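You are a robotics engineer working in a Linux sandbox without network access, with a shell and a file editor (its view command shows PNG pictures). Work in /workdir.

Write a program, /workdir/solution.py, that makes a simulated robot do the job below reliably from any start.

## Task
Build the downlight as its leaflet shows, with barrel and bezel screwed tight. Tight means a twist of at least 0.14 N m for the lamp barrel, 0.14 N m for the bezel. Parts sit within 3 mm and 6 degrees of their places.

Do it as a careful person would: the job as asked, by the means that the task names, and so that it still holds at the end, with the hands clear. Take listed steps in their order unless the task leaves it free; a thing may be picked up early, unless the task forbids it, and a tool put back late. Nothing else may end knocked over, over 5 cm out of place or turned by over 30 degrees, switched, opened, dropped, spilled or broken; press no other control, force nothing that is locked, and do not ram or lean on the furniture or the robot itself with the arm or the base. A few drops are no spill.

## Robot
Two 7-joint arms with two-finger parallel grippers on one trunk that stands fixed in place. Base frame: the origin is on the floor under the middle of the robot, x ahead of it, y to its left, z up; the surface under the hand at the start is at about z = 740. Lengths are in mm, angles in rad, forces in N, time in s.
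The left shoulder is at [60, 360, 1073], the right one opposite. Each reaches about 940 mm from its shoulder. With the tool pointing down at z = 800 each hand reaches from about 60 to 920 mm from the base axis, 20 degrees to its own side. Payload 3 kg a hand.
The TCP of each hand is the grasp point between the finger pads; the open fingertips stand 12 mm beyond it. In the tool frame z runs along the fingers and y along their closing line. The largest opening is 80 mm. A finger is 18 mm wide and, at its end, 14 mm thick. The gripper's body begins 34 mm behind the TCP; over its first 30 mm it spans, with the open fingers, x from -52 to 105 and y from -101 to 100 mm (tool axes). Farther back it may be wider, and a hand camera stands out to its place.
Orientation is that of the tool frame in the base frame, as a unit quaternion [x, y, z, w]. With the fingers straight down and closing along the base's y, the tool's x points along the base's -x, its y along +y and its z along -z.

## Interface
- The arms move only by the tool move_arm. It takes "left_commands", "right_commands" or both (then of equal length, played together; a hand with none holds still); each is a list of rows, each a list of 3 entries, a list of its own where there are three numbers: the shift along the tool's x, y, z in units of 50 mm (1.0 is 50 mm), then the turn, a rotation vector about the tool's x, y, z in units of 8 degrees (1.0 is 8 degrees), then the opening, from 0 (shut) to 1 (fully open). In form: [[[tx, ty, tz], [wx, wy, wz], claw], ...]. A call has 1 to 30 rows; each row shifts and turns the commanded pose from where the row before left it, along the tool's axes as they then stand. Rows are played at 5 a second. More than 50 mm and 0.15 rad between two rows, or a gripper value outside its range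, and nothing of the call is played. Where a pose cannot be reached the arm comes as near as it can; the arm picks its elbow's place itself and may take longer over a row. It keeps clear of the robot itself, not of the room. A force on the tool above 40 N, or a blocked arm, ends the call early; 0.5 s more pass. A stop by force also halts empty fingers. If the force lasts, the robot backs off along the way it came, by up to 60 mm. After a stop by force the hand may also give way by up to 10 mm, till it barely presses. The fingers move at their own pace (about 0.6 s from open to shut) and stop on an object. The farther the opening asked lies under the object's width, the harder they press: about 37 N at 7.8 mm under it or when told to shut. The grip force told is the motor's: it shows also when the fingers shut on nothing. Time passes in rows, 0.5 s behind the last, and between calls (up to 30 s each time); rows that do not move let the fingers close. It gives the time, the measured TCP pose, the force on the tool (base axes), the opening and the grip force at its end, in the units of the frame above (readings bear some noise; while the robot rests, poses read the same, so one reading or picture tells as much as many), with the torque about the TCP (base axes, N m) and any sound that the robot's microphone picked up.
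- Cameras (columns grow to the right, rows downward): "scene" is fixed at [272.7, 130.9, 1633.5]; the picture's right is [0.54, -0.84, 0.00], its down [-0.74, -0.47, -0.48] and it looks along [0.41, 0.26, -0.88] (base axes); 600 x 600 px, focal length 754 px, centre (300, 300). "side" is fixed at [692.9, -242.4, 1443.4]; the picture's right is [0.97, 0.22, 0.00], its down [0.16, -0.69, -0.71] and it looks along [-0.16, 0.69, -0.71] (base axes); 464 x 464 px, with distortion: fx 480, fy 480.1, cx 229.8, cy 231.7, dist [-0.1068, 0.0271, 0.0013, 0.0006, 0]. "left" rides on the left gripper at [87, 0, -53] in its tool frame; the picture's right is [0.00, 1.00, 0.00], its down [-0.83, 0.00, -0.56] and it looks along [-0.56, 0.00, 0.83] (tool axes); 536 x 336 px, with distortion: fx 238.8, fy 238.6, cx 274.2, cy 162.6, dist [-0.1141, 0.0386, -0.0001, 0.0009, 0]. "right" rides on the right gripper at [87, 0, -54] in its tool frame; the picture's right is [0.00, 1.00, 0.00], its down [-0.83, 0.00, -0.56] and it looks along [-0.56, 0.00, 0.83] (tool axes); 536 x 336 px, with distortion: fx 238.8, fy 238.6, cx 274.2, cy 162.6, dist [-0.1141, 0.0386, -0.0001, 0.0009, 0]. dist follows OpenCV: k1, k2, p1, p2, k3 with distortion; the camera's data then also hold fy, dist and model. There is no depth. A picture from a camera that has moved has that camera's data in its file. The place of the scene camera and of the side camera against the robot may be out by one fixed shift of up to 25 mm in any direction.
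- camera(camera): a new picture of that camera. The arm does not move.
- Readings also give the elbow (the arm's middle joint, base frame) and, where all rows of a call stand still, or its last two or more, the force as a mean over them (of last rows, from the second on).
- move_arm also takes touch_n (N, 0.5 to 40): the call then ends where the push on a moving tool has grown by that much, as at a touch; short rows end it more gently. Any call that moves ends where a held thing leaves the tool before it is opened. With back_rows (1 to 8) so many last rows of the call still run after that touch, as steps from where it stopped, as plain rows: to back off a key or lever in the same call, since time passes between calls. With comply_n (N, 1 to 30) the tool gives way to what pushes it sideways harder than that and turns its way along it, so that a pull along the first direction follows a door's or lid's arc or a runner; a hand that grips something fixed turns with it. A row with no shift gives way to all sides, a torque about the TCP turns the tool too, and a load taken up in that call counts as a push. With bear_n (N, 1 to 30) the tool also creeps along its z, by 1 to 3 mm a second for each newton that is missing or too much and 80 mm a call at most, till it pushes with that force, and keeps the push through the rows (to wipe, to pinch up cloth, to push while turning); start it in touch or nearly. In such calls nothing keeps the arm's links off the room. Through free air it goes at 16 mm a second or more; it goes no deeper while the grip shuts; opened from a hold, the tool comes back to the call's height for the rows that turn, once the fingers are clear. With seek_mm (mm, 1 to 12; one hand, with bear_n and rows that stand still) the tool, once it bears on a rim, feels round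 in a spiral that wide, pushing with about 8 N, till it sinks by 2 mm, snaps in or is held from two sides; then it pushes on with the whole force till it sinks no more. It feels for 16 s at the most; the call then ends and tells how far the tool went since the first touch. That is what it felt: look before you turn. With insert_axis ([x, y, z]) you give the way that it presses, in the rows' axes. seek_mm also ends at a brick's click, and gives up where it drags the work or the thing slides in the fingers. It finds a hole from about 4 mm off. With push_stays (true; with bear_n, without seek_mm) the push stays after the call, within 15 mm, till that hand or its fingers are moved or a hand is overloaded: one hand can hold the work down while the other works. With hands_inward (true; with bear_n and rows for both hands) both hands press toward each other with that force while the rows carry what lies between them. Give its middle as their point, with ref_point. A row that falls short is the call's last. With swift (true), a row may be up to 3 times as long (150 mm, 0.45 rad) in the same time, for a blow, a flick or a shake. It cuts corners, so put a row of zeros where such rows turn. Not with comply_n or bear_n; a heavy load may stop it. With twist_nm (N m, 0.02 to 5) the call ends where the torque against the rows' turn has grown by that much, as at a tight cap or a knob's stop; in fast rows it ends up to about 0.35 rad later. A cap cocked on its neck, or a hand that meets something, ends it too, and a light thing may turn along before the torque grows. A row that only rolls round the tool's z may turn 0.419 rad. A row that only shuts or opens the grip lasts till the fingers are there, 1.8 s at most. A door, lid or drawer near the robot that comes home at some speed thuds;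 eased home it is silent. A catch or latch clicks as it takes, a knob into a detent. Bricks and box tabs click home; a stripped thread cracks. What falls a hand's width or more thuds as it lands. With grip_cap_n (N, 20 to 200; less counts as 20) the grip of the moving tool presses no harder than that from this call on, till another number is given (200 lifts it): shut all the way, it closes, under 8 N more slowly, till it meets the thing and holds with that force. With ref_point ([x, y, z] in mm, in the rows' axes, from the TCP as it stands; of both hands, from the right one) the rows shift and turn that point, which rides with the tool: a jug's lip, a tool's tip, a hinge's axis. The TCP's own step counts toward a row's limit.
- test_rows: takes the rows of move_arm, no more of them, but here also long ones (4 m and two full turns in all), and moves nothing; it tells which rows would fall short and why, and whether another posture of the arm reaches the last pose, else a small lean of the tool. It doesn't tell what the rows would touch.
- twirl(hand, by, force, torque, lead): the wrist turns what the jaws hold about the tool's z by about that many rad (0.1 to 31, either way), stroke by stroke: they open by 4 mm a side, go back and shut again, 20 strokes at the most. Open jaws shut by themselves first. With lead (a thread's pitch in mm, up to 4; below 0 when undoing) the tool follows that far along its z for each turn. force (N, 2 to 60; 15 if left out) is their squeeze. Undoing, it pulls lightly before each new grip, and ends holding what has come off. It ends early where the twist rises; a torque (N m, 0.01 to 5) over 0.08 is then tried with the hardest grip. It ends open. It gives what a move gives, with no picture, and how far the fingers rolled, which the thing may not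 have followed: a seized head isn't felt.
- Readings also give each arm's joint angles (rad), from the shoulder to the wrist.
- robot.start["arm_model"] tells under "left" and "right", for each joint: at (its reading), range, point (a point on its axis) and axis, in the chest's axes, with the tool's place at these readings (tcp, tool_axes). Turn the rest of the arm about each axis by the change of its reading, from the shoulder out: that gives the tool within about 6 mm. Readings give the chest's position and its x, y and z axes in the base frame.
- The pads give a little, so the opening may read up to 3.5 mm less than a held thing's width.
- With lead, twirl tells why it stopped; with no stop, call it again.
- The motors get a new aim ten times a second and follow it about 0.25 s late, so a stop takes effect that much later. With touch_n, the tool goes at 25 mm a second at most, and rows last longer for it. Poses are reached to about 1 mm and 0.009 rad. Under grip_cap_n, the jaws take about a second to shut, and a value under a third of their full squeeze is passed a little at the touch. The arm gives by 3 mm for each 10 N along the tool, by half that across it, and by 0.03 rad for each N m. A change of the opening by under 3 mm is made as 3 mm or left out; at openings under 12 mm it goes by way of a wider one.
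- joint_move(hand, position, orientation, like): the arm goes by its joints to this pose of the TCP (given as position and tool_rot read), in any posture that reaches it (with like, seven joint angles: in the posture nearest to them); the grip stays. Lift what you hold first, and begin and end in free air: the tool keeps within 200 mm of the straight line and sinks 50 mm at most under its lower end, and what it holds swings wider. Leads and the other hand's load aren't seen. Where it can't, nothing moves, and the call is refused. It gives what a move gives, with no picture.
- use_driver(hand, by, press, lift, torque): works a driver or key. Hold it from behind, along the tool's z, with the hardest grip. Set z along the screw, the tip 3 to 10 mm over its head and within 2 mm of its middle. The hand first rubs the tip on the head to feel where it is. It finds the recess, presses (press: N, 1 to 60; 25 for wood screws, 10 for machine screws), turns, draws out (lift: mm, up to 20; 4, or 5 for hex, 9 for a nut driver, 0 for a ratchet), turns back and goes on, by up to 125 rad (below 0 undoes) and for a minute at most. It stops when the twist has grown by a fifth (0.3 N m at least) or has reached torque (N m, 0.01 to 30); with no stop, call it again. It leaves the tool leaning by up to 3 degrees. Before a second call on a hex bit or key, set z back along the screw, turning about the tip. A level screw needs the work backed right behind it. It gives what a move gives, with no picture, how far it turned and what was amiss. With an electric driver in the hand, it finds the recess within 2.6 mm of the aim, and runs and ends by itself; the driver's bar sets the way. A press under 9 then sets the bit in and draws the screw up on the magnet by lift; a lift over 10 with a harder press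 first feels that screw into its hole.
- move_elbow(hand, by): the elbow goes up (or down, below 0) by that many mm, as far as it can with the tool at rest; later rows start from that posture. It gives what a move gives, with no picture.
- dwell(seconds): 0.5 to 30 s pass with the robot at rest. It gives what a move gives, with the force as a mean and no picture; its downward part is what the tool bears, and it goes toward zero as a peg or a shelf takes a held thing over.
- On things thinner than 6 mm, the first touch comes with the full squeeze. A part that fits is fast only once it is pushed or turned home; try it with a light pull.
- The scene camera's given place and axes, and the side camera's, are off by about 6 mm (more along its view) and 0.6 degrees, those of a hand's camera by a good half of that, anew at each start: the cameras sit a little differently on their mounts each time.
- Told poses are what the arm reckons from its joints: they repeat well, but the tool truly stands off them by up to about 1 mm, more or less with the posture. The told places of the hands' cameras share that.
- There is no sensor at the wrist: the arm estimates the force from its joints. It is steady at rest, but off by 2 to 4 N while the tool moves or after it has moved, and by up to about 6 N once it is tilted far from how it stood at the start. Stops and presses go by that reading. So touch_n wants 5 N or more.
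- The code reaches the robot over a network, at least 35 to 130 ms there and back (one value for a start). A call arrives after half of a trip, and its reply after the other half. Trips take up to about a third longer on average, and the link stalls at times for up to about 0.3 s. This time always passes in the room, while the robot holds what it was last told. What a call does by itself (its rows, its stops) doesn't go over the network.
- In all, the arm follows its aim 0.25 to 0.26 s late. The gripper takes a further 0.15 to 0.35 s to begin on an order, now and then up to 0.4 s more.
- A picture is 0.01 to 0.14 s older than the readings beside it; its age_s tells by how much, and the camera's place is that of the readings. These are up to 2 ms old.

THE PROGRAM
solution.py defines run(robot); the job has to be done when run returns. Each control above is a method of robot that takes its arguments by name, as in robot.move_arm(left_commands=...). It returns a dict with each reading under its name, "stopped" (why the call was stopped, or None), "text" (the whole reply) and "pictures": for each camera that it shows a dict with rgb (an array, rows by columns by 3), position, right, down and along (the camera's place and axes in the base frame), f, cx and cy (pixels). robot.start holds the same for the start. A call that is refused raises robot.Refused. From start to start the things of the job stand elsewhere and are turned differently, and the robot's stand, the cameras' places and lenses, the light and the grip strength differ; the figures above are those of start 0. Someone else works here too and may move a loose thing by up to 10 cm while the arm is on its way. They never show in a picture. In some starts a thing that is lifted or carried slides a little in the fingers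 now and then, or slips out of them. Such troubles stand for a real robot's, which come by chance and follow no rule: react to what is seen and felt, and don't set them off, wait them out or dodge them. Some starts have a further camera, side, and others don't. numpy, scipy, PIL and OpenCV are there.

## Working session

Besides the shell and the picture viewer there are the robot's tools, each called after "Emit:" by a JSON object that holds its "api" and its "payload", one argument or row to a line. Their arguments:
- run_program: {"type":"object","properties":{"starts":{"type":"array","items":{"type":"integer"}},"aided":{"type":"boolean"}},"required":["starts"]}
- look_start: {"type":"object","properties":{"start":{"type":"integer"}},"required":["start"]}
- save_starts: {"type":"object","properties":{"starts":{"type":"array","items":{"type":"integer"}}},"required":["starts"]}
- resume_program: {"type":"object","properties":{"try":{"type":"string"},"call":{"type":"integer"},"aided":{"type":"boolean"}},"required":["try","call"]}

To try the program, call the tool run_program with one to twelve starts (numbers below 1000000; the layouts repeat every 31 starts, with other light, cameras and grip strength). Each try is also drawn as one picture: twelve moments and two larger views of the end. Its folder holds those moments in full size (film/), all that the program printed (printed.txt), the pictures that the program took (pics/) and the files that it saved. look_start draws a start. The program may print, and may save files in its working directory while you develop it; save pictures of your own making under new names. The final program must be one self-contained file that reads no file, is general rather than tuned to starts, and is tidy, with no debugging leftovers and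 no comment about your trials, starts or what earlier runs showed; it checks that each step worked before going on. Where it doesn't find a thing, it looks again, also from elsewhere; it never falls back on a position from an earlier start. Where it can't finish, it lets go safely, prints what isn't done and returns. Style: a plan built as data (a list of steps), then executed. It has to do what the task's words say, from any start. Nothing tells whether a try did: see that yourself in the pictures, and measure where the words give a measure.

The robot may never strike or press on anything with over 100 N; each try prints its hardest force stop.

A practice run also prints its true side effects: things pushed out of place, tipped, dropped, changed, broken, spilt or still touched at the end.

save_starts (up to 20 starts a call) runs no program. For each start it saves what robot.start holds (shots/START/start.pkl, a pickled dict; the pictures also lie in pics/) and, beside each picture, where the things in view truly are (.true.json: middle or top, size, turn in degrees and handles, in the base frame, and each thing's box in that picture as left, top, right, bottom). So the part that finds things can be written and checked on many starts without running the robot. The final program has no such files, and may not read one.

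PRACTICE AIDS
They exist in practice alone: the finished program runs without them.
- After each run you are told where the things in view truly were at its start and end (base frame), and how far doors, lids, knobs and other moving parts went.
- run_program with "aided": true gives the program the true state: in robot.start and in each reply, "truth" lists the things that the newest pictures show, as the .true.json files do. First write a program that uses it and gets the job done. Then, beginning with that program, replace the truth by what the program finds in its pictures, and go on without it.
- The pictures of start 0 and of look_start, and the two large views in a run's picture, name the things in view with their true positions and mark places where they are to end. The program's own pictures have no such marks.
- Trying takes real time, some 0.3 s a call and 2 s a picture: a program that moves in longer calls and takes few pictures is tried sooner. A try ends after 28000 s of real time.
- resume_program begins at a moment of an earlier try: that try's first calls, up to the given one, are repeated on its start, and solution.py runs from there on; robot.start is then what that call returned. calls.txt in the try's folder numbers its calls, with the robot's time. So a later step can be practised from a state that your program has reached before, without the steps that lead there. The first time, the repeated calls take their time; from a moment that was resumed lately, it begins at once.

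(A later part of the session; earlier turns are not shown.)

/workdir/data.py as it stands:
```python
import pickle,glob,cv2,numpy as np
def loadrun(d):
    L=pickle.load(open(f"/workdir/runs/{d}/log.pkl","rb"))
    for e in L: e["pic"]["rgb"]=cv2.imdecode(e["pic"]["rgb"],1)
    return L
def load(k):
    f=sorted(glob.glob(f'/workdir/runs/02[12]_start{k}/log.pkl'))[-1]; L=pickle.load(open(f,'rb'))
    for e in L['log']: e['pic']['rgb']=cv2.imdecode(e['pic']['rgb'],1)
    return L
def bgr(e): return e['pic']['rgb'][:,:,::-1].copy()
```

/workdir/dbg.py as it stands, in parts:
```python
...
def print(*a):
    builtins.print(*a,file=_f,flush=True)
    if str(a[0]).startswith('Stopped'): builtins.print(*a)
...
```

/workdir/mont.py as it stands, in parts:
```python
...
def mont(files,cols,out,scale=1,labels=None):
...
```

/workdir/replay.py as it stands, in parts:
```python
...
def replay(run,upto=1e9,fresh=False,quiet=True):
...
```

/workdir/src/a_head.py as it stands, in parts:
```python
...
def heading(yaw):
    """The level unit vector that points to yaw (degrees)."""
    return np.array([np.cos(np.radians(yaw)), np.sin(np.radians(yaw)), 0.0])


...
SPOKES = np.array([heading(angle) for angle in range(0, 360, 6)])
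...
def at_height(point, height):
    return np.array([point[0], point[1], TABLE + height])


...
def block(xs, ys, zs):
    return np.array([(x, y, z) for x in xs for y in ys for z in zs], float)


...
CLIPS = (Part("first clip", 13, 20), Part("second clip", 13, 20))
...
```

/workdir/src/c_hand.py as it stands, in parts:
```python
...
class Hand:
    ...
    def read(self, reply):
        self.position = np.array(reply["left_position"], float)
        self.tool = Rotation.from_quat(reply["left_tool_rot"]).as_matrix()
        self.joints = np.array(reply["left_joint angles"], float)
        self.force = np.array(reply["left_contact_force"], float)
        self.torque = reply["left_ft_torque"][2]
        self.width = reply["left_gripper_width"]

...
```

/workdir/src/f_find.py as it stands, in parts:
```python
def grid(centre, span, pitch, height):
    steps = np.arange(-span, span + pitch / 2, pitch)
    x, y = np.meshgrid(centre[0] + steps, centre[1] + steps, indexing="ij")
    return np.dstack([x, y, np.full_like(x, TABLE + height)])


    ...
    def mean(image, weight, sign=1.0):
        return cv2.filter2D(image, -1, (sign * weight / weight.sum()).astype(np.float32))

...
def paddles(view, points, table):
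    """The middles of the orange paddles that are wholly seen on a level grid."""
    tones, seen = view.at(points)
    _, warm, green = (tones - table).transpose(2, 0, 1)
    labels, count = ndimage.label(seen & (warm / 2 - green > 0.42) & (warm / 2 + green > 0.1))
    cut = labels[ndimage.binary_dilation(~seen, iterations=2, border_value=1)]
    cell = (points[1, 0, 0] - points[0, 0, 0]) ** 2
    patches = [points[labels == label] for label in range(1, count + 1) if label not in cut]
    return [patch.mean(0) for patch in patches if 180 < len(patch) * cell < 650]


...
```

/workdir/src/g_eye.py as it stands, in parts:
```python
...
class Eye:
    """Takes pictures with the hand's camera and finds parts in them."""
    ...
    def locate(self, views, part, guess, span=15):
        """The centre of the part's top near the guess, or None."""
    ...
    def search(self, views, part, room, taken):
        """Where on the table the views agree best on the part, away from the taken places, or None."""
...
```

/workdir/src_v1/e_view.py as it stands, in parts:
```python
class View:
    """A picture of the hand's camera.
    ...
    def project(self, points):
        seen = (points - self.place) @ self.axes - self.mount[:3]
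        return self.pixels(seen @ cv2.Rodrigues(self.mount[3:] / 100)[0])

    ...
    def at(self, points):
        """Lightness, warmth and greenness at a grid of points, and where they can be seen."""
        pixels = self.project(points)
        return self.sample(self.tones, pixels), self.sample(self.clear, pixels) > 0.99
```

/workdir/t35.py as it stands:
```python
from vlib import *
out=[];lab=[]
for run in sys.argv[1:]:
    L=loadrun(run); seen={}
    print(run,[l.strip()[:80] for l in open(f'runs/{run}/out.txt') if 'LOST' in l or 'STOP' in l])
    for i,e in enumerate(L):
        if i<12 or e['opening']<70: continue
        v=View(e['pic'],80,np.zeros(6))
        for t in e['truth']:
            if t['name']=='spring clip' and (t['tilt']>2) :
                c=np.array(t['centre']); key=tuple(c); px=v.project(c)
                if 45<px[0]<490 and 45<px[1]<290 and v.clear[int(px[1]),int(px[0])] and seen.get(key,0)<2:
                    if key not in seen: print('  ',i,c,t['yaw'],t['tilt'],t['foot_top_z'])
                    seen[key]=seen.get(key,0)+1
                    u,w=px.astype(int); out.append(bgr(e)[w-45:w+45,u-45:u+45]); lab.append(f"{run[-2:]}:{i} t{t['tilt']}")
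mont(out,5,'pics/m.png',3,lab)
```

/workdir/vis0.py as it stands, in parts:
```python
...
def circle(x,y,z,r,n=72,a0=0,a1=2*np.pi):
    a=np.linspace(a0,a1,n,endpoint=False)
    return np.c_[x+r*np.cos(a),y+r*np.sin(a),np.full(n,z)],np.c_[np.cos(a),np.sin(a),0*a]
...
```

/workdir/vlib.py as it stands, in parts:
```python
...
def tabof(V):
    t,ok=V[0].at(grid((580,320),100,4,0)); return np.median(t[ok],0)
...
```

```bash
cd /workdir && cat vlib.py mont.py lay.py t32.py; grep -h 'tighten' runs/02[67]_*/out.txt | tr '\n' ';'
```

```text
import glob as _g
for _f in sorted(_g.glob('/workdir/src/[a-z]_*.py')): exec(compile(open(_f).read(),_f,'exec'))
from data import *; from mont import mont
import time,sys
np.set_printoptions(precision=2,suppress=True,linewidth=200)
def views(L,mount,pred=lambda l:True): return [View(e['pic'],e['opening'],mount) for e in L['log'] if pred(e['label'])]
def survey(l): return l[0]=='s' and len(l)==2
def truths(L):
    T={}
    for e in L['log']:
        if survey(e['label']):
            for t in e['truth']: T[(t['name'],tuple(t['centre']))]=t
    return list(T.values())
TN={SINK:'heat sink',LED:'led module',BARREL:'lamp barrel',REFLECTOR:'reflector',LENS:'frosted lens',BEZEL:'bezel'}
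def tabof(V):
    t,ok=V[0].at(grid((580,320),100,4,0)); return np.median(t[ok],0)
def tpos(T,p): return np.r_[[t for t in T if t['name']==TN[p]][0]['centre'][:2],740+p.top]
def peak(v,p,c,tab,span=12,colour=True):
    G=grid(c,span+52,1.5,c[2]-740);s=likeness(v,p,G,tab,colour);s[np.linalg.norm(G-c,axis=-1)>span]=np.nan
    if np.isnan(s).all(): return None,0
    i=np.unravel_index(np.nanargmax(s),s.shape);return G[i],s[i]
import sys,cv2,numpy as np
def mont(files,cols,out,scale=1,labels=None):
    ims=[cv2.imread(f) if isinstance(f,str) else f for f in files]
    ims=[i if i is not None else np.zeros((10,10,3),np.uint8) for i in ims]
    if scale!=1: ims=[cv2.resize(i,None,fx=scale,fy=scale,interpolation=cv2.INTER_CUBIC if scale>1 else cv2.INTER_AREA) for i in ims]
    h=max(i.shape[0] for i in ims);w=max(i.shape[1] for i in ims)
    rows=(len(ims)+cols-1)//cols
    M=np.zeros((rows*h,cols*w,3),np.uint8)
    for k,i in enumerate(ims):
        y,x=k//cols*h,k%cols*w
        M[y:y+i.shape[0],x:x+i.shape[1]]=i
        if labels: cv2.putText(M,str(labels[k]),(x+3,y+14),0,0.5,(0,255,255),1)
    cv2.imwrite(out,M)
import pickle
def P(f):
    r=pickle.load(open(f,'rb')); return list(r['pictures'].values())[0]
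def B(f): return P(f)['rgb'][:,:,::-1].copy()
from vlib import *
import json,glob,pickle
class Fake:
    def __init__(s,st): s.start=st
def layout(k):
    st=pickle.load(open(f'shots/{k}/start.pkl','rb')); T={}
    for f in glob.glob(f'shots/{k}/pics/*.true.json'):
        d=json.load(open(f)); d=d if isinstance(d,list) else d.get('things',d)
        for t in d: T[(t['name'],tuple(t['centre']))]=t
    T=list(T.values()); g=lambda n:[t for t in T if t['name']==n]
    b=Builder(Fake(st)); room=b.room
    plug=[t for t in T if 'plug' in t['name']]
    if not plug or not g('downlight leaflet'): return None,T
    p=plug[0]; dx=p['centre'][0]-{'blue':0,'red':52,'green':104,'yellow':156}[p['name'].split()[0]]
    room.wall=p['centre'][1]+568; room.front=dx-58
    lf=g('downlight leaflet')[0]; n=heading(lf['yaw']-90); foot=np.array(lf['centre'])+96.5*n
    slant=-n[1]/n[0]; offset=foot[0]-slant*foot[1]; room.back=offset+slant*(room.wall-285)
    leaflet=np.r_[np.array([-1,slant])/np.hypot(1,slant)*np.cos(LEAFLET_LEAN),np.sin(LEAFLET_LEAN)]
    room.planes=np.array([[0,-1,0,room.wall],[*leaflet,-leaflet@[offset,0,TABLE]]])
    room.posts['clutter']=np.array([(x,y,11,100) for x in np.arange(dx+265,dx+350,12) for y in np.arange(room.wall-680,room.wall-535,12)])
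    for part,n in TN.items():
        if g(n): b.places[part]=Place(at_height(g(n)[0]['centre'],part.top),g(n)[0]['yaw'])
    if SINK in b.places: b.lamp=b.places.pop(SINK)
    for c,t in zip(CLIPS,g('spring clip')):
        b.places[c]=Place(at_height(t['centre']+9.3*heading(t['yaw']),20),t['yaw'])
        room.posts['holder']=np.array([(*(b.places[c].top-k*heading(t['yaw']))[:2],26,16) for k in range(5,90,21)])
    b.mark(); return b,T
if __name__=='__main__':
  for k in range(31):
    b,T=layout(k)
    if b is None: print(k,'no data'); continue
    s=''
    for fit in (*CLIP_FITS,LED_FIT,BARREL_FIT,REFLECTOR_FIT,LENS_FIT,BEZEL_FIT,SINK_FIT):
        part=fit.part; pl=b.lamp if part is SINK else b.places.get(part)
        if pl is None: s+='    ?'; continue
        yaws=wrap(pl.yaw,180)+np.array([-180,0,180]) if part in CLIPS else YAWS
        O=np.array(list(product(yaws,PITCHES,SWIVELS)))
        P=np.array([[*st,*o] for o in O for st in (pl.top+(105+1.7*max(o[1],0))*UP,at_height(pl.top,fit.grip+dip(o[1])))])
        gap=b.pilot.check(P,min(80,fit.width+18),(part,'holder') if part in CLIPS else ('lamp',) if part is SINK else (part,))[1].reshape(len(O),-1).min(1)
        s+=f'{gap.max():5.0f}'
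    print(k,s,round(b.room.wall),round(b.room.back),b.room.front)
from vlib import *
for run in sys.argv[1:]:
    L=loadrun(run); print('##',run); last=None
    for i,e in enumerate(L):
        if e['pos'] is None: continue
        P=np.array(e['pos']); R=Rotation.from_quat(e['rot']).as_matrix()
        yaw=np.degrees(np.arctan2(-R[0,1],R[1,1])); pit=np.degrees(np.arctan2(R[:,2]@heading(yaw),-R[2,2]))
        W={'heat sink':38.8,'led module':32.9,'spring clip':14.2,'reflector':38.5,'frosted lens':38.5,'lamp barrel':47.6,'bezel':59}
        c=[(np.linalg.norm(t['centre']-P),t) for t in e['truth'] if t['name'] in W and abs(W[t['name']]-e['opening'])<1.6 and np.linalg.norm(t['centre']-P)<27]
        if not c: continue
        t=min(c,key=lambda a:a[0])[1]
        d=(t['centre']-P)@R*[-1,1,-1]
        if t['name']!=last: print('\n ',t['name'][-6:],end=': ')
        last=t['name']
        print(f"[{i}] {d[0]:.1f},{d[1]:.1f},{d[2]:.1f} t{t['tilt']} p{pit:.0f} y{wrap(t['yaw']-yaw):.0f}",end=' | ')
    print()
tighten 25 0.161 0.003 41 65.3;tighten 28 0.342 -0.055 49 65.19999999999997;tighten 25 0.176 -0.032 42 80.40000000000002;tighten 28 0.307 -0.091 0 80.3;tighten 25 0.244 -0.116 38 65.69999999999997;tighten 25 0.232 -0.13 0 80.8;tighten 25 0.194 0.035 37 65.3;tighten 25 0.23 0.034 38 80.59999999999995;tighten 25 0.382 -0.132 3 65.8;tighten 25 0.375 -0.13 36 80.40000000000002;tighten 25 0.179 0.097 40 65.50000000000004;tighten 28 0.238 0.155 49 65.40000000000002;tighten 25 0.179 0.082 36 80.50000000000004;tighten 28 0.305 0.076 0 80.59999999999995;tighten 25 0.305 0.0 38 64.90000000000002;tighten 25 0.274 -0.038 39 80.00000000000004;tighten 25 0.253 -0.128 39 65.3;tighten 25 0.203 -0.012 0 80.40000000000002;tighten 25 0.143 0.095 39 65.69999999999997;tighten 28 0.187 0.104 49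 65.59999999999995;tighten 25 0.155 0.116 38 80.69999999999997;tighten 28 0.33 -0.004 47 80.59999999999995;
```

```bash
cd /workdir && python3 t35.py 028_start3 028_start4 028_start5 028_start7 028_start8; grep -h DROP runs/028_start3/out.txt | head -3; python3 - <<'E'
from data import *
L=loadrun('028_start3'); print([t for t in L[-1]['truth'] if 'clip' in t['name']])
E
```

```text
028_start3 []
   15 [613. 396. 744.] 130.0 16 [729.0, 758.0]
   22 [527. 301. 749.] 87.0 180 [740.0, 758.0]
028_start4 []
   21 [468. 463. 749.] -132.0 180 [740.0, 758.0]
028_start5 []
   13 [685. 249. 749.] -116.0 180 [740.0, 758.0]
   19 [603. 285. 749.] 37.0 180 [740.0, 758.0]
028_start7 []
   21 [701. 315. 749.] -47.0 180 [740.0, 758.0]
028_start8 []
   23 [423. 373. 747.] 114.0 90 [740.0, 755.0]
DROP 0 [([598.0, 288.0, 754.0], -87.0, 0, [745.0, 763.0]), ([613.0, 396.0, 744.0], 130.0, 16, [729.0, 758.0])]
DROP 0 [([598.0, 288.0, 754.0], -87.0, 0, [745.0, 763.0]), ([613.0, 396.0, 744.0], 130.0, 16, [729.0, 758.0])]
DROP 0 [([598.0, 288.0, 754.0], -87.0, 0, [745.0, 763.0]), ([613.0, 396.0, 744.0], 130.0, 16, [729.0, 758.0])]
[{'name': 'spring clip', 'centre': [527.0, 301.0, 749.0], 'size': [39.0, 15.0, 18.0], 'yaw': 87.0, 'tilt': 180, 'foot_top_z': [740.0, 758.0]}, {'name': 'spring clip', 'centre': [613.0, 396.0, 744.0], 'size': [39.0, 15.0, 18.0], 'yaw': 130.0, 'tilt': 16, 'foot_top_z': [729.0, 758.0]}, {'name': 'clip holder', 'centre': [596.0, 327.0, 748.0], 'size': [116.0, 44.0, 16.0], 'yaw': -87.0, 'tilt': 0, 'foot_top_z': [740.0, 756.0]}]
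```

View /workdir/pics/m.png

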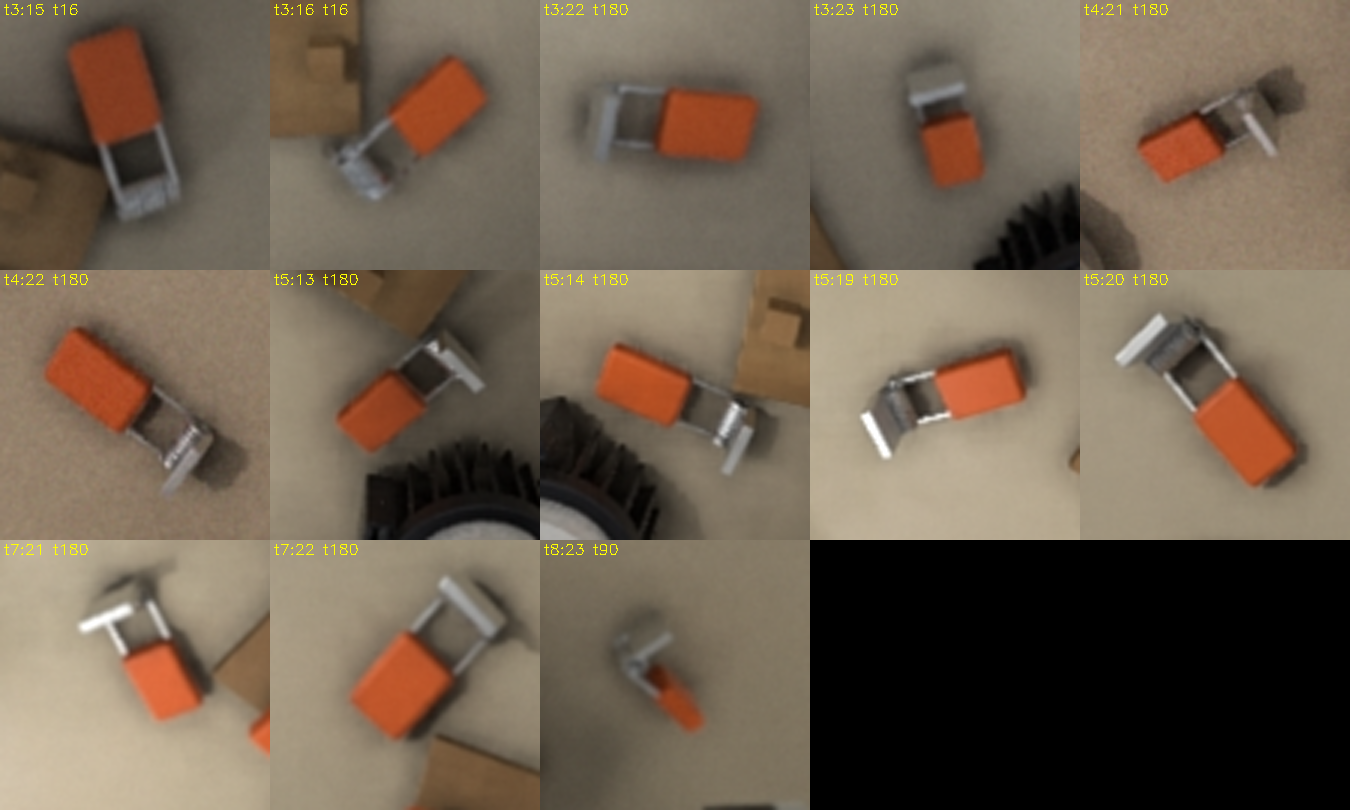

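```bash
cd /workdir && cat > t36.py <<'E'
from vlib import *
from replay import replay
import pickle
out={}
for k in (3,4,5,7,8):
    run=f'028_start{k}'
    t=time.time(); N=replay(run); b=N['b']; print(run,b.eye.mount,b.eye.shift,b.eye.table,time.time()-t)
    out[run]=(b.eye.mount,b.eye.shift,b.eye.table)
pickle.dump(out,open('cal028.pkl','wb'))
E
python3 t36.py
```

```text
Traceback (most recent call last):
  File "/workdir/t36.py", line 7, in <module>
    t=time.time(); N=replay(run); b=N['b']; print(run,b.eye.mount,b.eye.shift,b.eye.table,time.time()-t)
                     ~~~~~~^^^^^
  File "/workdir/replay.py", line 22, in replay
    try: N['run'](b.hand.robot)
         ~~~~~~~~^^^^^^^^^^^^^^
  File "sol", line 1208, in run
  File "sol", line 947, in persist
  File "sol", line 1236, in _drop
NameError: name '_log' is not defined
```

```bash
cd /workdir && sed -i 's/N=replay(run);/N=replay(run,45);/' t36.py && grep -n '^take\|pic' runs/028_start3/out.txt | head -16 && python3 t36.py
```

```text
2:     pic 0 call 4 ('sink', 501, 361, 763, 11, 0)
3:     pic 1 call 6 ('sink', 501, 361, 763, 11, 0)
4:     pic 2 call 9 ('sink', 501, 361, 763, 11, 0)
5:     pic 3 call 13 ('sink', 501, 361, 763, 11, 0)
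6:     pic 4 call 16 ('sink', 501, 361, 763, 11, 0)
7:     pic 5 call 20 ('sink', 501, 361, 763, 11, 0)
53:     pic 6 call 22 ('sink', 501, 361, 763, 11, 0)
54:     pic 7 call 24 ('sink', 501, 361, 763, 11, 0)
55:     pic 8 call 27 ('sink', 501, 361, 763, 11, 0)
56:     pic 9 call 29 ('sink', 501, 361, 763, 11, 0)
57:     pic 10 call 32 ('sink', 501, 361, 763, 11, 0)
58:     pic 11 call 34 ('sink', 501, 361, 763, 11, 0)
110:take first clip [-87.    0.   -0.5]
111:     pic 12 call 40 ('sink', 501, 361, 763, 11, 0)
113:     pic 13 call 42 ('sink', 501, 361, 763, 11, 0)
116:     pic 14 call 46 ('sink', 501, 361, 763, 11, 0)
end call 45 camera
028_start3 [ 2.26  0.17  1.43 -0.46 -0.24 -0.32] [-0.71  0.37 -0.14] [4.92 0.18 0.03] 13.765831470489502
end call 45 move_arm
028_start4 [ 2.81 -1.26  0.34  0.26 -0.    0.49] [-0.41  0.54 -0.16] [4.83 0.32 0.02] 12.20815396308899Traceback (most recent call last):
  File "/workdir/t36.py", line 7, in <module>
    t=time.time(); N=replay(run,45); b=N['b']; print(run,b.eye.mount,b.eye.shift,b.eye.table,time.time()-t)
                     ~~~~~~^^^^^^^^
  File "/workdir/replay.py", line 22, in replay
    try: N['run'](b.hand.robot)
         ~~~~~~~~^^^^^^^^^^^^^^
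  File "sol", line 1208, in run
  File "sol", line 947, in persist
  File "sol", line 1236, in _drop
NameError: name '_log' is not defined
```

```bash
cd /workdir && sed -i 's/N=replay(run,45);/N=replay(run,38);/' t36.py && python3 t36.py && cat > t37.py <<'E'
from vlib import *
import pickle
cal=pickle.load(open('cal028.pkl','rb'))
PADDLE = block((-10.3, 10.3), (-7, 7), (-3, 3))
STEEL = np.r_[block(np.arange(-22, -11, 1.5), (-5.7, 5.7), [0]), block([-25.5], range(-6, 7, 2), [0]), block([-27], np.arange(-6, 7, 1), [-14.5])]
cases=[]
for run,(mount,shift,table) in cal.items():
    L=loadrun(run); G={}
    for i,e in enumerate(L):
        if i<12 or e['opening']<70: continue
        v=View(e['pic'],80,mount); v.place=v.place-shift; v.i=i; v.e=e
        for t in e['truth']:
            if t['name']=='spring clip' and t['tilt']>2:
                px=v.project(np.array(t['centre']))
                if 25<px[0]<510 and 25<px[1]<310 and v.clear[int(px[1]),int(px[0])]: G.setdefault((tuple(t['centre']),t['yaw'],t['tilt']),[]).append(v)
    for k,V in G.items(): cases.append((run,k,V,table))
if __name__=='__main__':
    out=[]
    for run,(c,yaw,tilt),V,table in cases:
        print(run,c,yaw,tilt,[v.i for v in V])
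        for v in V[:3]:
            best=None
            R=Rotation.from_euler('ZYX',[yaw,16 if tilt==16 else 0,0 if tilt==16 else tilt],degrees=True)
            p=np.array(c)+R.apply([9.3,0,6])
            px=v.project(np.array(c)).astype(int); u0,w0=np.clip(px[0]-40,0,456),np.clip(px[1]-40,0,256)
            im=cv2.resize(bgr(v.e)[w0:w0+80,u0:u0+80],None,fx=4,fy=4,interpolation=cv2.INTER_CUBIC)
            f=lambda P:((v.project(p+R.apply(P))-[u0,w0]+.5)*4).astype(np.int32)
            cv2.polylines(im,[cv2.convexHull(f(PADDLE))],True,(0,255,0),1)
            for q in f(STEEL): cv2.circle(im,tuple(q),1,(255,0,0),-1)
            out.append(im)
    mont(out,5,'pics/m.png')
E
python3 t37.py
```

```text
end call 38 joint_move
028_start3 [ 2.26  0.17  1.43 -0.46 -0.24 -0.32] [-0.71  0.37 -0.14] [4.92 0.18 0.03] 14.109932661056519
end call 38 camera
028_start4 [ 2.81 -1.26  0.34  0.26 -0.    0.49] [-0.41  0.54 -0.16] [4.83 0.32 0.02] 13.421690464019775
end call 38 move_arm
028_start5 [ 1.36  1.85 -1.59 -0.04  0.13  0.  ] [ 0.14 -0.7  -0.64] [5.13 0.23 0.04] 9.77796483039856
end call 38 joint_move
028_start7 [-4.89  1.21  1.7  -0.7   1.43  0.46] [ 0.13  0.76 -0.08] [5.2  0.22 0.04] 14.232025146484375
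end call 38 joint_move
028_start8 [-0.59  2.36 -6.41  0.55  0.36  0.21] [-0.84  0.31 -0.54] [4.92 0.26 0.05] 14.174595594406128
028_start3 (613.0, 396.0, 744.0) 130.0 16 [15, 16, 17, 22, 23]
028_start3 (527.0, 301.0, 749.0) 87.0 180 [22, 23]
028_start4 (468.0, 463.0, 749.0) -132.0 180 [21, 22]
028_start5 (685.0, 249.0, 749.0) -116.0 180 [13, 14, 15, 19, 20]
028_start5 (603.0, 285.0, 749.0) 37.0 180 [19, 20]
028_start7 (701.0, 315.0, 749.0) -47.0 180 [21, 22]
028_start8 (423.0, 373.0, 747.0) 114.0 90 [22, 23]
```

View /workdir/pics/m.png

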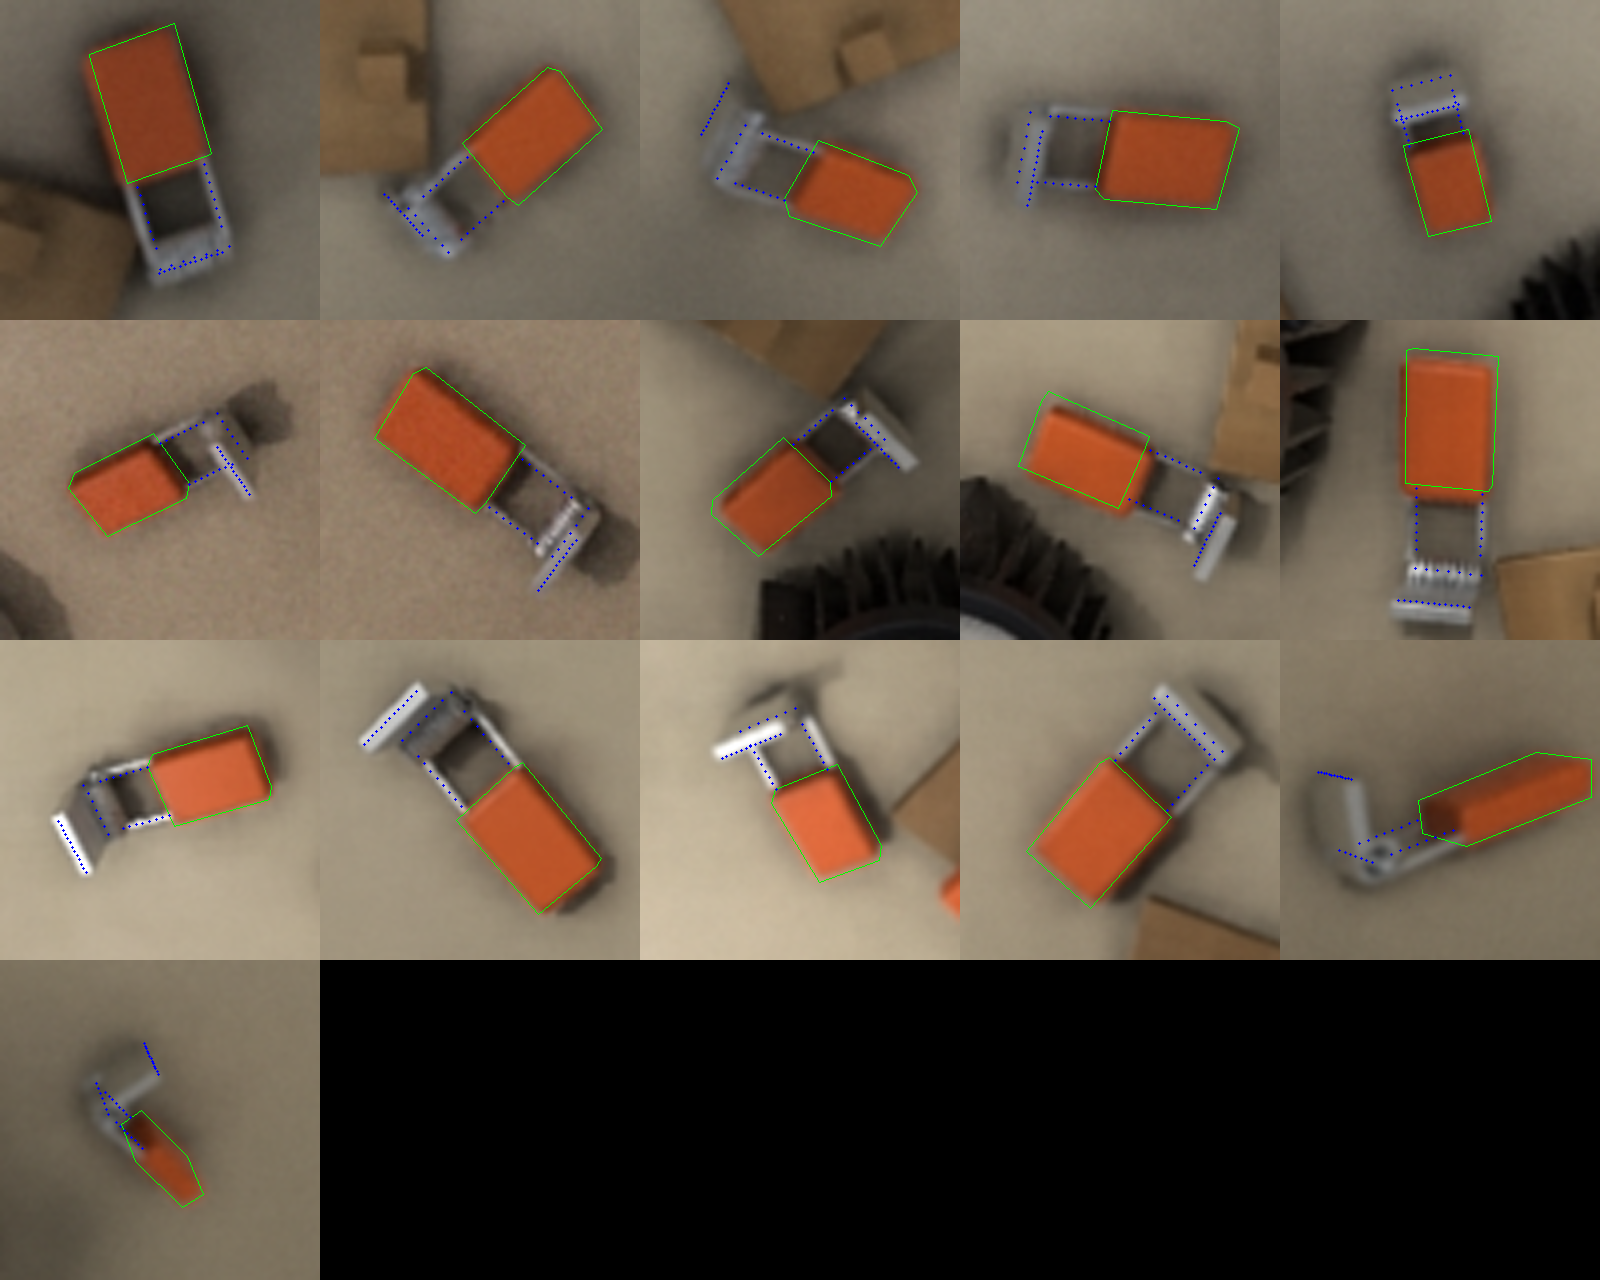

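```bash
cd /workdir && cat > t38.py <<'E'
from t37 import *
@dataclass(frozen=True)
class Lie:
    height: float
    tilt: float = 0
    roll: float = 0
    def axes(self,yaw): return Rotation.from_euler("ZYX",[yaw,self.tilt,self.roll],degrees=True)
LIES=(Lie(20),Lie(7,16),Lie(7.3,0,90),Lie(7.3,0,-90),Lie(3,0,180))
PADDLE = block((-10.2, 10.2), (-7, 7), (-2.7, 2.7))
STEEL = np.r_[block(range(-24, -12, 2), (-6.2, 6.2), [0]), block([-27], (-6.5, 0, 6.5), range(-14, 0, 2))]
def orange(tones):
    _, warm, green = np.moveaxis(tones,-1,0)
    return (warm / 2 - green > 0.42) & (warm / 2 + green > 0.1)
def paddles(view, points, table):
    tones, seen = view.at(points)
    labels, count = ndimage.label(seen & orange(tones-table))
    cut = labels[ndimage.binary_dilation(~seen, iterations=2, border_value=1)]
    cell = (points[1, 0, 0] - points[0, 0, 0]) ** 2
    patches = [points[labels == label] for label in range(1, count + 1) if label not in cut]
    return [patch.mean(0) for patch in patches if 100 < len(patch) * cell < 650]
def clip_pose(views,paddle,table):
    around=paddle+np.multiply.outer([16,17,18],SPOKES)
    yaws=np.arange(-180,180,2)
    res={}
    for lie in LIES:
        axes=np.array([lie.axes(y).as_matrix() for y in yaws])
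        inner=block(np.linspace(-9,9,7),np.linspace(-6,6,5),(-1.8,1.8))
        P=paddle+np.einsum('nij,kj->nki',axes,inner); S=paddle+np.einsum('nij,kj->nki',axes,STEEL)
        a=b=0
        for v in views:
            t,seen=v.at(P); a=a+(seen*orange(t-table)).mean(1)
            t,seen=v.at(S); b=b+(seen*((table-t)[...,1]/.15).clip(0,1)*(t[...,0]-table[0]>-1)).mean(1)
        a/=len(views); b/=len(views); s=a+.5*b; s=ndimage.gaussian_filter1d(s,1.5,mode='wrap'); i=s.argmax()
        res[lie]=(yaws[i],round(a[i],2),round(b[i],2),round(s[i]-abs(paddle[2]-740-lie.height)/20,2))
    return res
if __name__=='__main__':
  for run,(c,yaw,tilt),V,table in cases:
    eye=Eye(None); eye.table=table
    g=at_height(c+9*heading(yaw),7)
    for W in (V[:3],V[:2]):
        p=eye.locate(W,CLIPS[0],g,20)
        R=Rotation.from_euler('ZYX',[yaw,16 if tilt==16 else 0,0 if tilt==16 else tilt],degrees=True)
        print(run,yaw,tilt,p,p-np.array(c)-R.apply([9.3,0,6]),len(W)); print('    ',*clip_pose(W,p,table).values())
E
sed -i 's/180 < len(patch)/100 < len(patch)/' src/f_find.py; python3 t38.py | sed 's/np.float64//g; s/np.int64//g; s/[()]/ /g'
```

```text
028_start3 130.0 16 [605.51 403.45 747.98] [-0.68 -0.66  0.77] 3
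       136 ,  0.99 , np.float32 0.68 ,  0.71     132 ,  1.0 , np.float32 0.71 ,  1.27     150 ,  1.0 , np.float32 0.54 ,  1.22     126 ,  0.98 , np.float32 0.56 ,  1.22     134 ,  0.99 , np.float32 0.51 ,  0.98  
028_start3 130.0 16 [605.53 403.46 748.02] [-0.66 -0.66  0.82] 2
       134 ,  1.0 , np.float32 0.8 ,  0.77     132 ,  1.0 , np.float32 0.81 ,  1.32     150 ,  1.0 , np.float32 0.56 ,  1.23     116 ,  1.0 , np.float32 0.62 ,  1.26     134 ,  1.0 , np.float32 0.5 ,  0.97  
028_start3 87.0 180 [526.88 309.07 745.38] [-0.61 -1.22  2.38] 2
       86 ,  1.0 , np.float32 0.31 ,  0.4     84 ,  1.0 , np.float32 0.28 ,  1.04     102 ,  0.96 , np.float32 0.28 ,  1.0     70 ,  0.96 , np.float32 0.26 ,  0.99     86 ,  1.0 , np.float32 0.6 ,  1.15  
028_start3 87.0 180 [526.88 309.07 745.38] [-0.61 -1.22  2.38] 2
       86 ,  1.0 , np.float32 0.31 ,  0.4     84 ,  1.0 , np.float32 0.28 ,  1.04     102 ,  0.96 , np.float32 0.28 ,  1.0     70 ,  0.96 , np.float32 0.26 ,  0.99     86 ,  1.0 , np.float32 0.6 ,  1.15  
028_start4 -132.0 180 [461.3  456.29 744.5 ] [-0.48  0.2   1.5 ] 2
       -132 ,  1.0 , np.float32 0.48 ,  0.45     -122 ,  1.0 , np.float32 0.43 ,  1.07     -132 ,  0.98 , np.float32 0.46 ,  1.07     -140 ,  0.98 , np.float32 0.41 ,  1.03     -130 ,  1.0 , np.float32 0.78 ,  1.29  
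028_start4 -132.0 180 [461.3  456.29 744.5 ] [-0.48  0.2   1.5 ] 2
       -132 ,  1.0 , np.float32 0.48 ,  0.45     -122 ,  1.0 , np.float32 0.43 ,  1.07     -132 ,  0.98 , np.float32 0.46 ,  1.07     -140 ,  0.98 , np.float32 0.41 ,  1.03     -130 ,  1.0 , np.float32 0.78 ,  1.29  
028_start5 -116.0 180 [682.31 242.14 744.86] [1.39 1.5  1.86] 3
       -116 ,  1.0 , np.float32 0.52 ,  0.48     -112 ,  1.0 , np.float32 0.42 ,  1.1     -106 ,  0.99 , np.float32 0.52 ,  1.12     -136 ,  1.0 , np.float32 0.46 ,  1.09     -116 ,  1.0 , np.float32 0.69 ,  1.22  
028_start5 -116.0 180 [682.13 242.6  745.93] [1.2  1.96 2.93] 2
       -116 ,  0.99 , np.float32 0.37 ,  0.46     -110 ,  1.0 , np.float32 0.3 ,  1.09     -114 ,  0.99 , np.float32 0.46 ,  1.14     -140 ,  0.97 , np.float32 0.38 ,  1.09     -116 ,  0.99 , np.float32 0.62 ,  1.15  
028_start5 37.0 180 [610.56 291.69 745.03] [0.13 1.09 2.03] 2
       36 ,  1.0 , np.float32 0.72 ,  0.58     32 ,  0.99 , np.float32 0.56 ,  1.16     58 ,  0.99 , np.float32 0.57 ,  1.15     24 ,  0.99 , np.float32 0.74 ,  1.23     36 ,  1.0 , np.float32 0.76 ,  1.24  
028_start5 37.0 180 [610.56 291.69 745.03] [0.13 1.09 2.03] 2
       36 ,  1.0 , np.float32 0.72 ,  0.58     32 ,  0.99 , np.float32 0.56 ,  1.16     58 ,  0.99 , np.float32 0.57 ,  1.15     24 ,  0.99 , np.float32 0.74 ,  1.23     36 ,  1.0 , np.float32 0.76 ,  1.24  
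028_start7 -47.0 180 [706.74 310.09 745.64] [-0.6   1.89  2.64] 2
       -48 ,  0.99 , np.float32 0.31 ,  0.4     -52 ,  1.0 , np.float32 0.2 ,  1.03     -28 ,  0.97 , np.float32 0.22 ,  0.99     -38 ,  0.96 , np.float32 0.22 ,  0.99     -48 ,  0.99 , np.float32 0.63 ,  1.14  
028_start7 -47.0 180 [706.74 310.09 745.64] [-0.6   1.89  2.64] 2
       -48 ,  0.99 , np.float32 0.31 ,  0.4     -52 ,  1.0 , np.float32 0.2 ,  1.03     -28 ,  0.97 , np.float32 0.22 ,  0.99     -38 ,  0.96 , np.float32 0.22 ,  0.99     -48 ,  0.99 , np.float32 0.63 ,  1.14  
028_start8 114.0 90 [424.56 384.58 747.93] [-0.13  0.64  0.93] 2
       106 ,  0.56 , np.float32 0.37 ,  0.13     102 ,  0.59 , np.float32 0.51 ,  0.77     116 ,  0.94 , np.float32 0.63 ,  1.21     110 ,  0.96 , np.float32 0.3 ,  1.07     104 ,  0.54 , np.float32 0.59 ,  0.58  
028_start8 114.0 90 [424.56 384.58 747.93] [-0.13  0.64  0.93] 2
       106 ,  0.56 , np.float32 0.37 ,  0.13     102 ,  0.59 , np.float32 0.51 ,  0.77     116 ,  0.94 , np.float32 0.63 ,  1.21     110 ,  0.96 , np.float32 0.3 ,  1.07     104 ,  0.54 , np.float32 0.59 ,  0.58  
```

```bash
cd /workdir && cat > t39.py <<'E'
from t38 import *
LIES=(Lie(20),Lie(7.7,16),Lie(7.7,0,90),Lie(7.7,0,-90),Lie(5,0,180))
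def clip_pose(views,paddle,table):
    yaws=np.arange(-180,180,2); res={}
    patches=[]
    for v in views:
        labels,_=ndimage.label(orange(v.tones-table)); u,w=v.project(paddle).round().astype(int)
        patches.append(cv2.convexHull(np.argwhere(labels==labels[w,u])[:,::-1].astype(np.float32)))
    for lie in LIES:
        axes=np.array([lie.axes(y).as_matrix() for y in yaws])
        P=paddle+np.einsum('nij,kj->nki',axes,PADDLE); S=paddle+np.einsum('nij,kj->nki',axes,STEEL)
        a=b=0
        for v,patch in zip(views,patches):
            hulls=[cv2.convexHull(p) for p in v.project(P).astype(np.float32)]
            a=a+np.array([2*cv2.intersectConvexConvex(h,patch)[0]/(cv2.contourArea(h)+cv2.contourArea(patch)) for h in hulls])
            t,seen=v.at(S); b=b+(seen*((table-t)[...,1]/.15).clip(0,1)*(t[...,0]-table[0]>-1)).mean(1)
        a/=len(views); b/=len(views); s=3*a+b; s=ndimage.gaussian_filter1d(s,1,mode='wrap'); i=s.argmax()
        res[lie]=f"{yaws[i]:5d} {a[i]:.2f} {b[i]:.2f} ={s[i]-abs(paddle[2]-740-lie.height)/20:.2f} |"
    return res
for run,(c,yaw,tilt),V,table in cases:
    eye=Eye(None); eye.table=table
    g=at_height(c+9*heading(yaw),7)
    for W in [V[:3],V[:2]][:1+(len(V)>2)]:
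        p=eye.locate(W,CLIPS[0],g,20)
        print(run,yaw,tilt,p,len(W)); print('    ',*clip_pose(W,p,table).values())
E
python3 t39.py
```

```text
028_start3 130.0 16 [605.51 403.45 747.98] 3
       134 0.94 0.69 =2.89 |   132 0.95 0.71 =3.51 |   150 0.74 0.54 =2.73 |   126 0.74 0.56 =2.76 |   134 0.94 0.51 =3.17 |
028_start3 130.0 16 [605.53 403.46 748.02] 2
       134 0.95 0.80 =3.01 |   132 0.95 0.81 =3.62 |   148 0.68 0.55 =2.56 |   116 0.72 0.62 =2.76 |   132 0.95 0.49 =3.17 |
028_start3 87.0 180 [526.88 309.07 745.38] 2
        86 0.96 0.31 =2.42 |    84 0.94 0.28 =2.96 |   112 0.78 0.21 =2.42 |   114 0.78 0.13 =2.34 |    86 0.96 0.60 =3.41 |
028_start4 -132.0 180 [461.3  456.29 744.5 ] 2
      -130 0.94 0.49 =2.51 |  -122 0.94 0.43 =3.07 |  -138 0.85 0.46 =2.83 |  -142 0.85 0.41 =2.79 |  -130 0.94 0.78 =3.55 |
028_start5 -116.0 180 [682.31 242.14 744.86] 3
      -116 0.96 0.52 =2.61 |  -110 0.96 0.44 =3.15 |  -108 0.77 0.52 =2.68 |  -134 0.78 0.45 =2.63 |  -116 0.96 0.69 =3.52 |
028_start5 -116.0 180 [682.13 242.6  745.93] 2
      -116 0.95 0.37 =2.49 |  -108 0.95 0.33 =3.06 |  -116 0.83 0.45 =2.83 |  -138 0.83 0.35 =2.76 |  -116 0.95 0.62 =3.40 |
028_start5 37.0 180 [610.56 291.69 745.03] 2
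        36 0.95 0.72 =2.77 |    30 0.95 0.57 =3.25 |    50 0.78 0.50 =2.71 |    24 0.82 0.74 =3.04 |    36 0.95 0.76 =3.55 |
028_start7 -47.0 180 [706.74 310.09 745.64] 2
       -48 0.93 0.31 =2.36 |   -50 0.95 0.21 =2.94 |   -24 0.77 0.20 =2.40 |   -26 0.76 0.17 =2.35 |   -48 0.93 0.63 =3.36 |
028_start8 114.0 90 [424.56 384.58 747.93] 2
       102 0.66 0.37 =1.75 |   102 0.65 0.51 =2.43 |   118 0.85 0.68 =3.20 |   110 0.89 0.30 =2.94 |   102 0.66 0.58 =2.41 |
```

```bash
cd /workdir && cat > t40.py <<'E'
from vlib import *
import re
out=[];lab=[]
for run in ['027_start8','027_start3','027_start9','027_start10','027_start11','027_start12','026_start5','026_start6']:
    L=loadrun(run); txt=open(f'runs/{run}/out.txt').read()
    m=re.search(r'mount \D+\[([^\]]+)\]',txt); mount=np.array(m.group(1).split(),float)
    wall,back,front=map(float,re.search(r'room (\S+) (\S+) (\S+)',txt).groups())
    V=[View(e['pic'],80,mount) for e in L[:6]]; table=tabof(V)
    points=grid((back-230,wall-290),300,3,0)
    bare=np.zeros(points.shape[:2],bool); shown=bare.copy()
    for view in V:
        tones, seen = view.at(points)
        light, warm, green = cv2.GaussianBlur(tones - table, (0, 0), 0.8).astype(np.float32).transpose(2, 0, 1)
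        bare |= seen & (np.hypot(warm, 1.5 * green) < 0.06) & (light > -1); shown|=seen
    lit=ndimage.binary_opening(shown&~bare,np.ones((3,3)))
    im=np.zeros((*bare.shape,3),np.uint8); im[bare]=(200,200,200); im[shown&~bare]=(0,160,255); im[lit]=(0,0,255)
    out.append(im[::-1,::-1].copy()); lab.append(run[4:])
mont(out,4,'pics/m.png',2,lab)
E
python3 t40.py
```

```text
(no output)
```

View /workdir/pics/m.png

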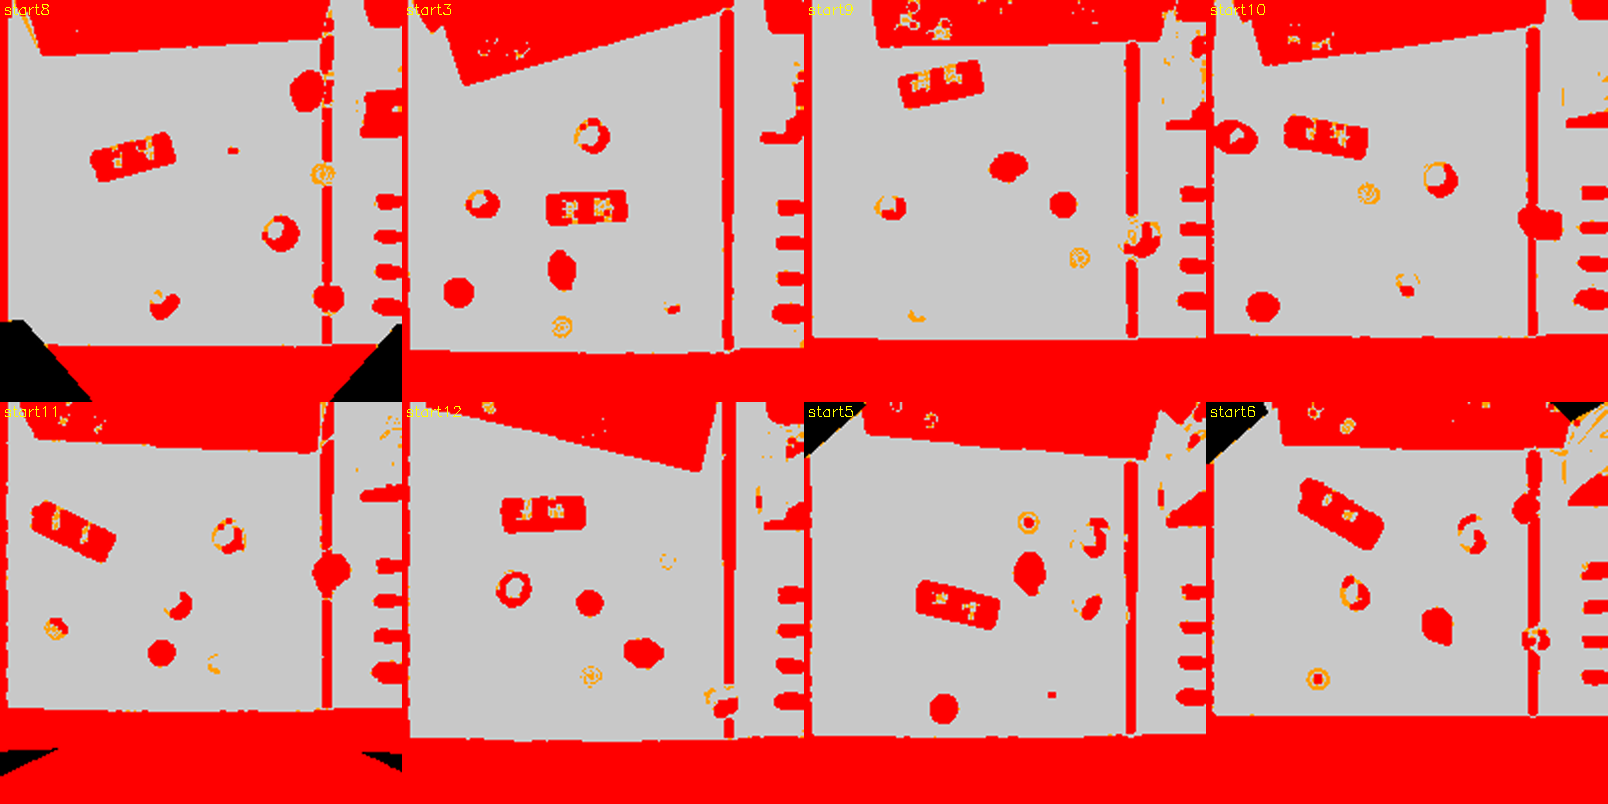

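```bash
cd /workdir && grep -B16 -A8 'STOP' runs/027_start10/out.txt | cut -c1-200 | tail -32; grep -h '   lamp' runs/02[67]_*/out.txt | sed 's/.*\] \[//; s/\]//' | awk '{print $3}' | sort -n | awk '{a[NR]=$1} END{print a[1],a[2],a[3],a[int(NR/2)],a[NR-2],a[NR-1],a[NR],NR}'
```

```text
     sight lamp with barrel 0.83 (1.0, array([496.86,  60.31, 805.6 ]))
   moved [0.5  0.44 0.  ]
   turned 6.1
       0 3.3 [-0.36 -0.41 -0.5 ] [ 0.9 -0.8  8.5] 0.01
       0 4.4 [-0.26 -0.41 -0.5 ] [ 0.4 -0.3 11.3] 0.01
       30 4.6 [-0.16 -0.11 -0.5 ] [-0.7  0.3 10.4] -0.06
       30 5.1 [ 0.44 -0.31 -0.2 ] [-1.   0.7 13.9] -0.06
stroke 65.7 -0.06
     pic 63 call 357 ('sink', 499, 60, 763, 2, 0) ('module', 499, 59, 784, -179, 0) ('clip', 545, 61, 762, 2, 4) ('clip', 452, 58, 762, -178, 4) ('barrel', 499, 60, 789, 110, 0)
     sight lamp with barrel 0.84 (0.98, array([498.72,  59.35, 805.7 ]))
   moved [ 1.86 -0.96  0.  ]
   turned 41.6
       0 7.5 [-0.42  0.15 -0.4 ] [-3.1  0.1 17.8] 0.13
       0 10.3 [-0.42  0.25 -0.4 ] [-3.9 -0.5 24.4] 0.12
       5 11.0 [-0.42  0.15 -0.5 ] [-1.8  0.1 24.7] 0.26
       5 11.7 [-0.32  0.15 -0.5 ] [-4.8  1.7 25.2] 0.24
      STOP move_arm stopped in row 1 (left hand): the force on the tool passed its limit at 40 N (the readings are from after the stop); the commanded pose is now the measured one time_s: 409.4 left_p
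     pic 64 call 378 ('sink', 499, 60, 763, -1, 0) ('module', 499, 59, 784, 178, 0) ('clip', 545, 58, 762, -1, 4) ('clip', 452, 60, 762, 179, 4) ('barrel', 499, 60, 789, 98, 0)
     sight lamp with barrel 0.82 (1.0, array([499.31,  59.03, 805.8 ]))
   moved [ 0.59 -0.32  0.  ]
   turned 3.3
tighten 25 0.382 -0.132 3 65.8
== put the reflector in
take reflector [ 0.   0.  -0.5]
     pic 65 call 382 ('sink', 499, 60, 763, -1, 0) ('module', 499, 59, 784, 178, 0) ('clip', 545, 58, 762, -1, 4) ('clip', 452, 60, 762, 179, 4) ('barrel', 499, 60, 789, 98, 0)
-3.11 -2.24 -1.91 0. 1.29 1.53 6.33 149
```

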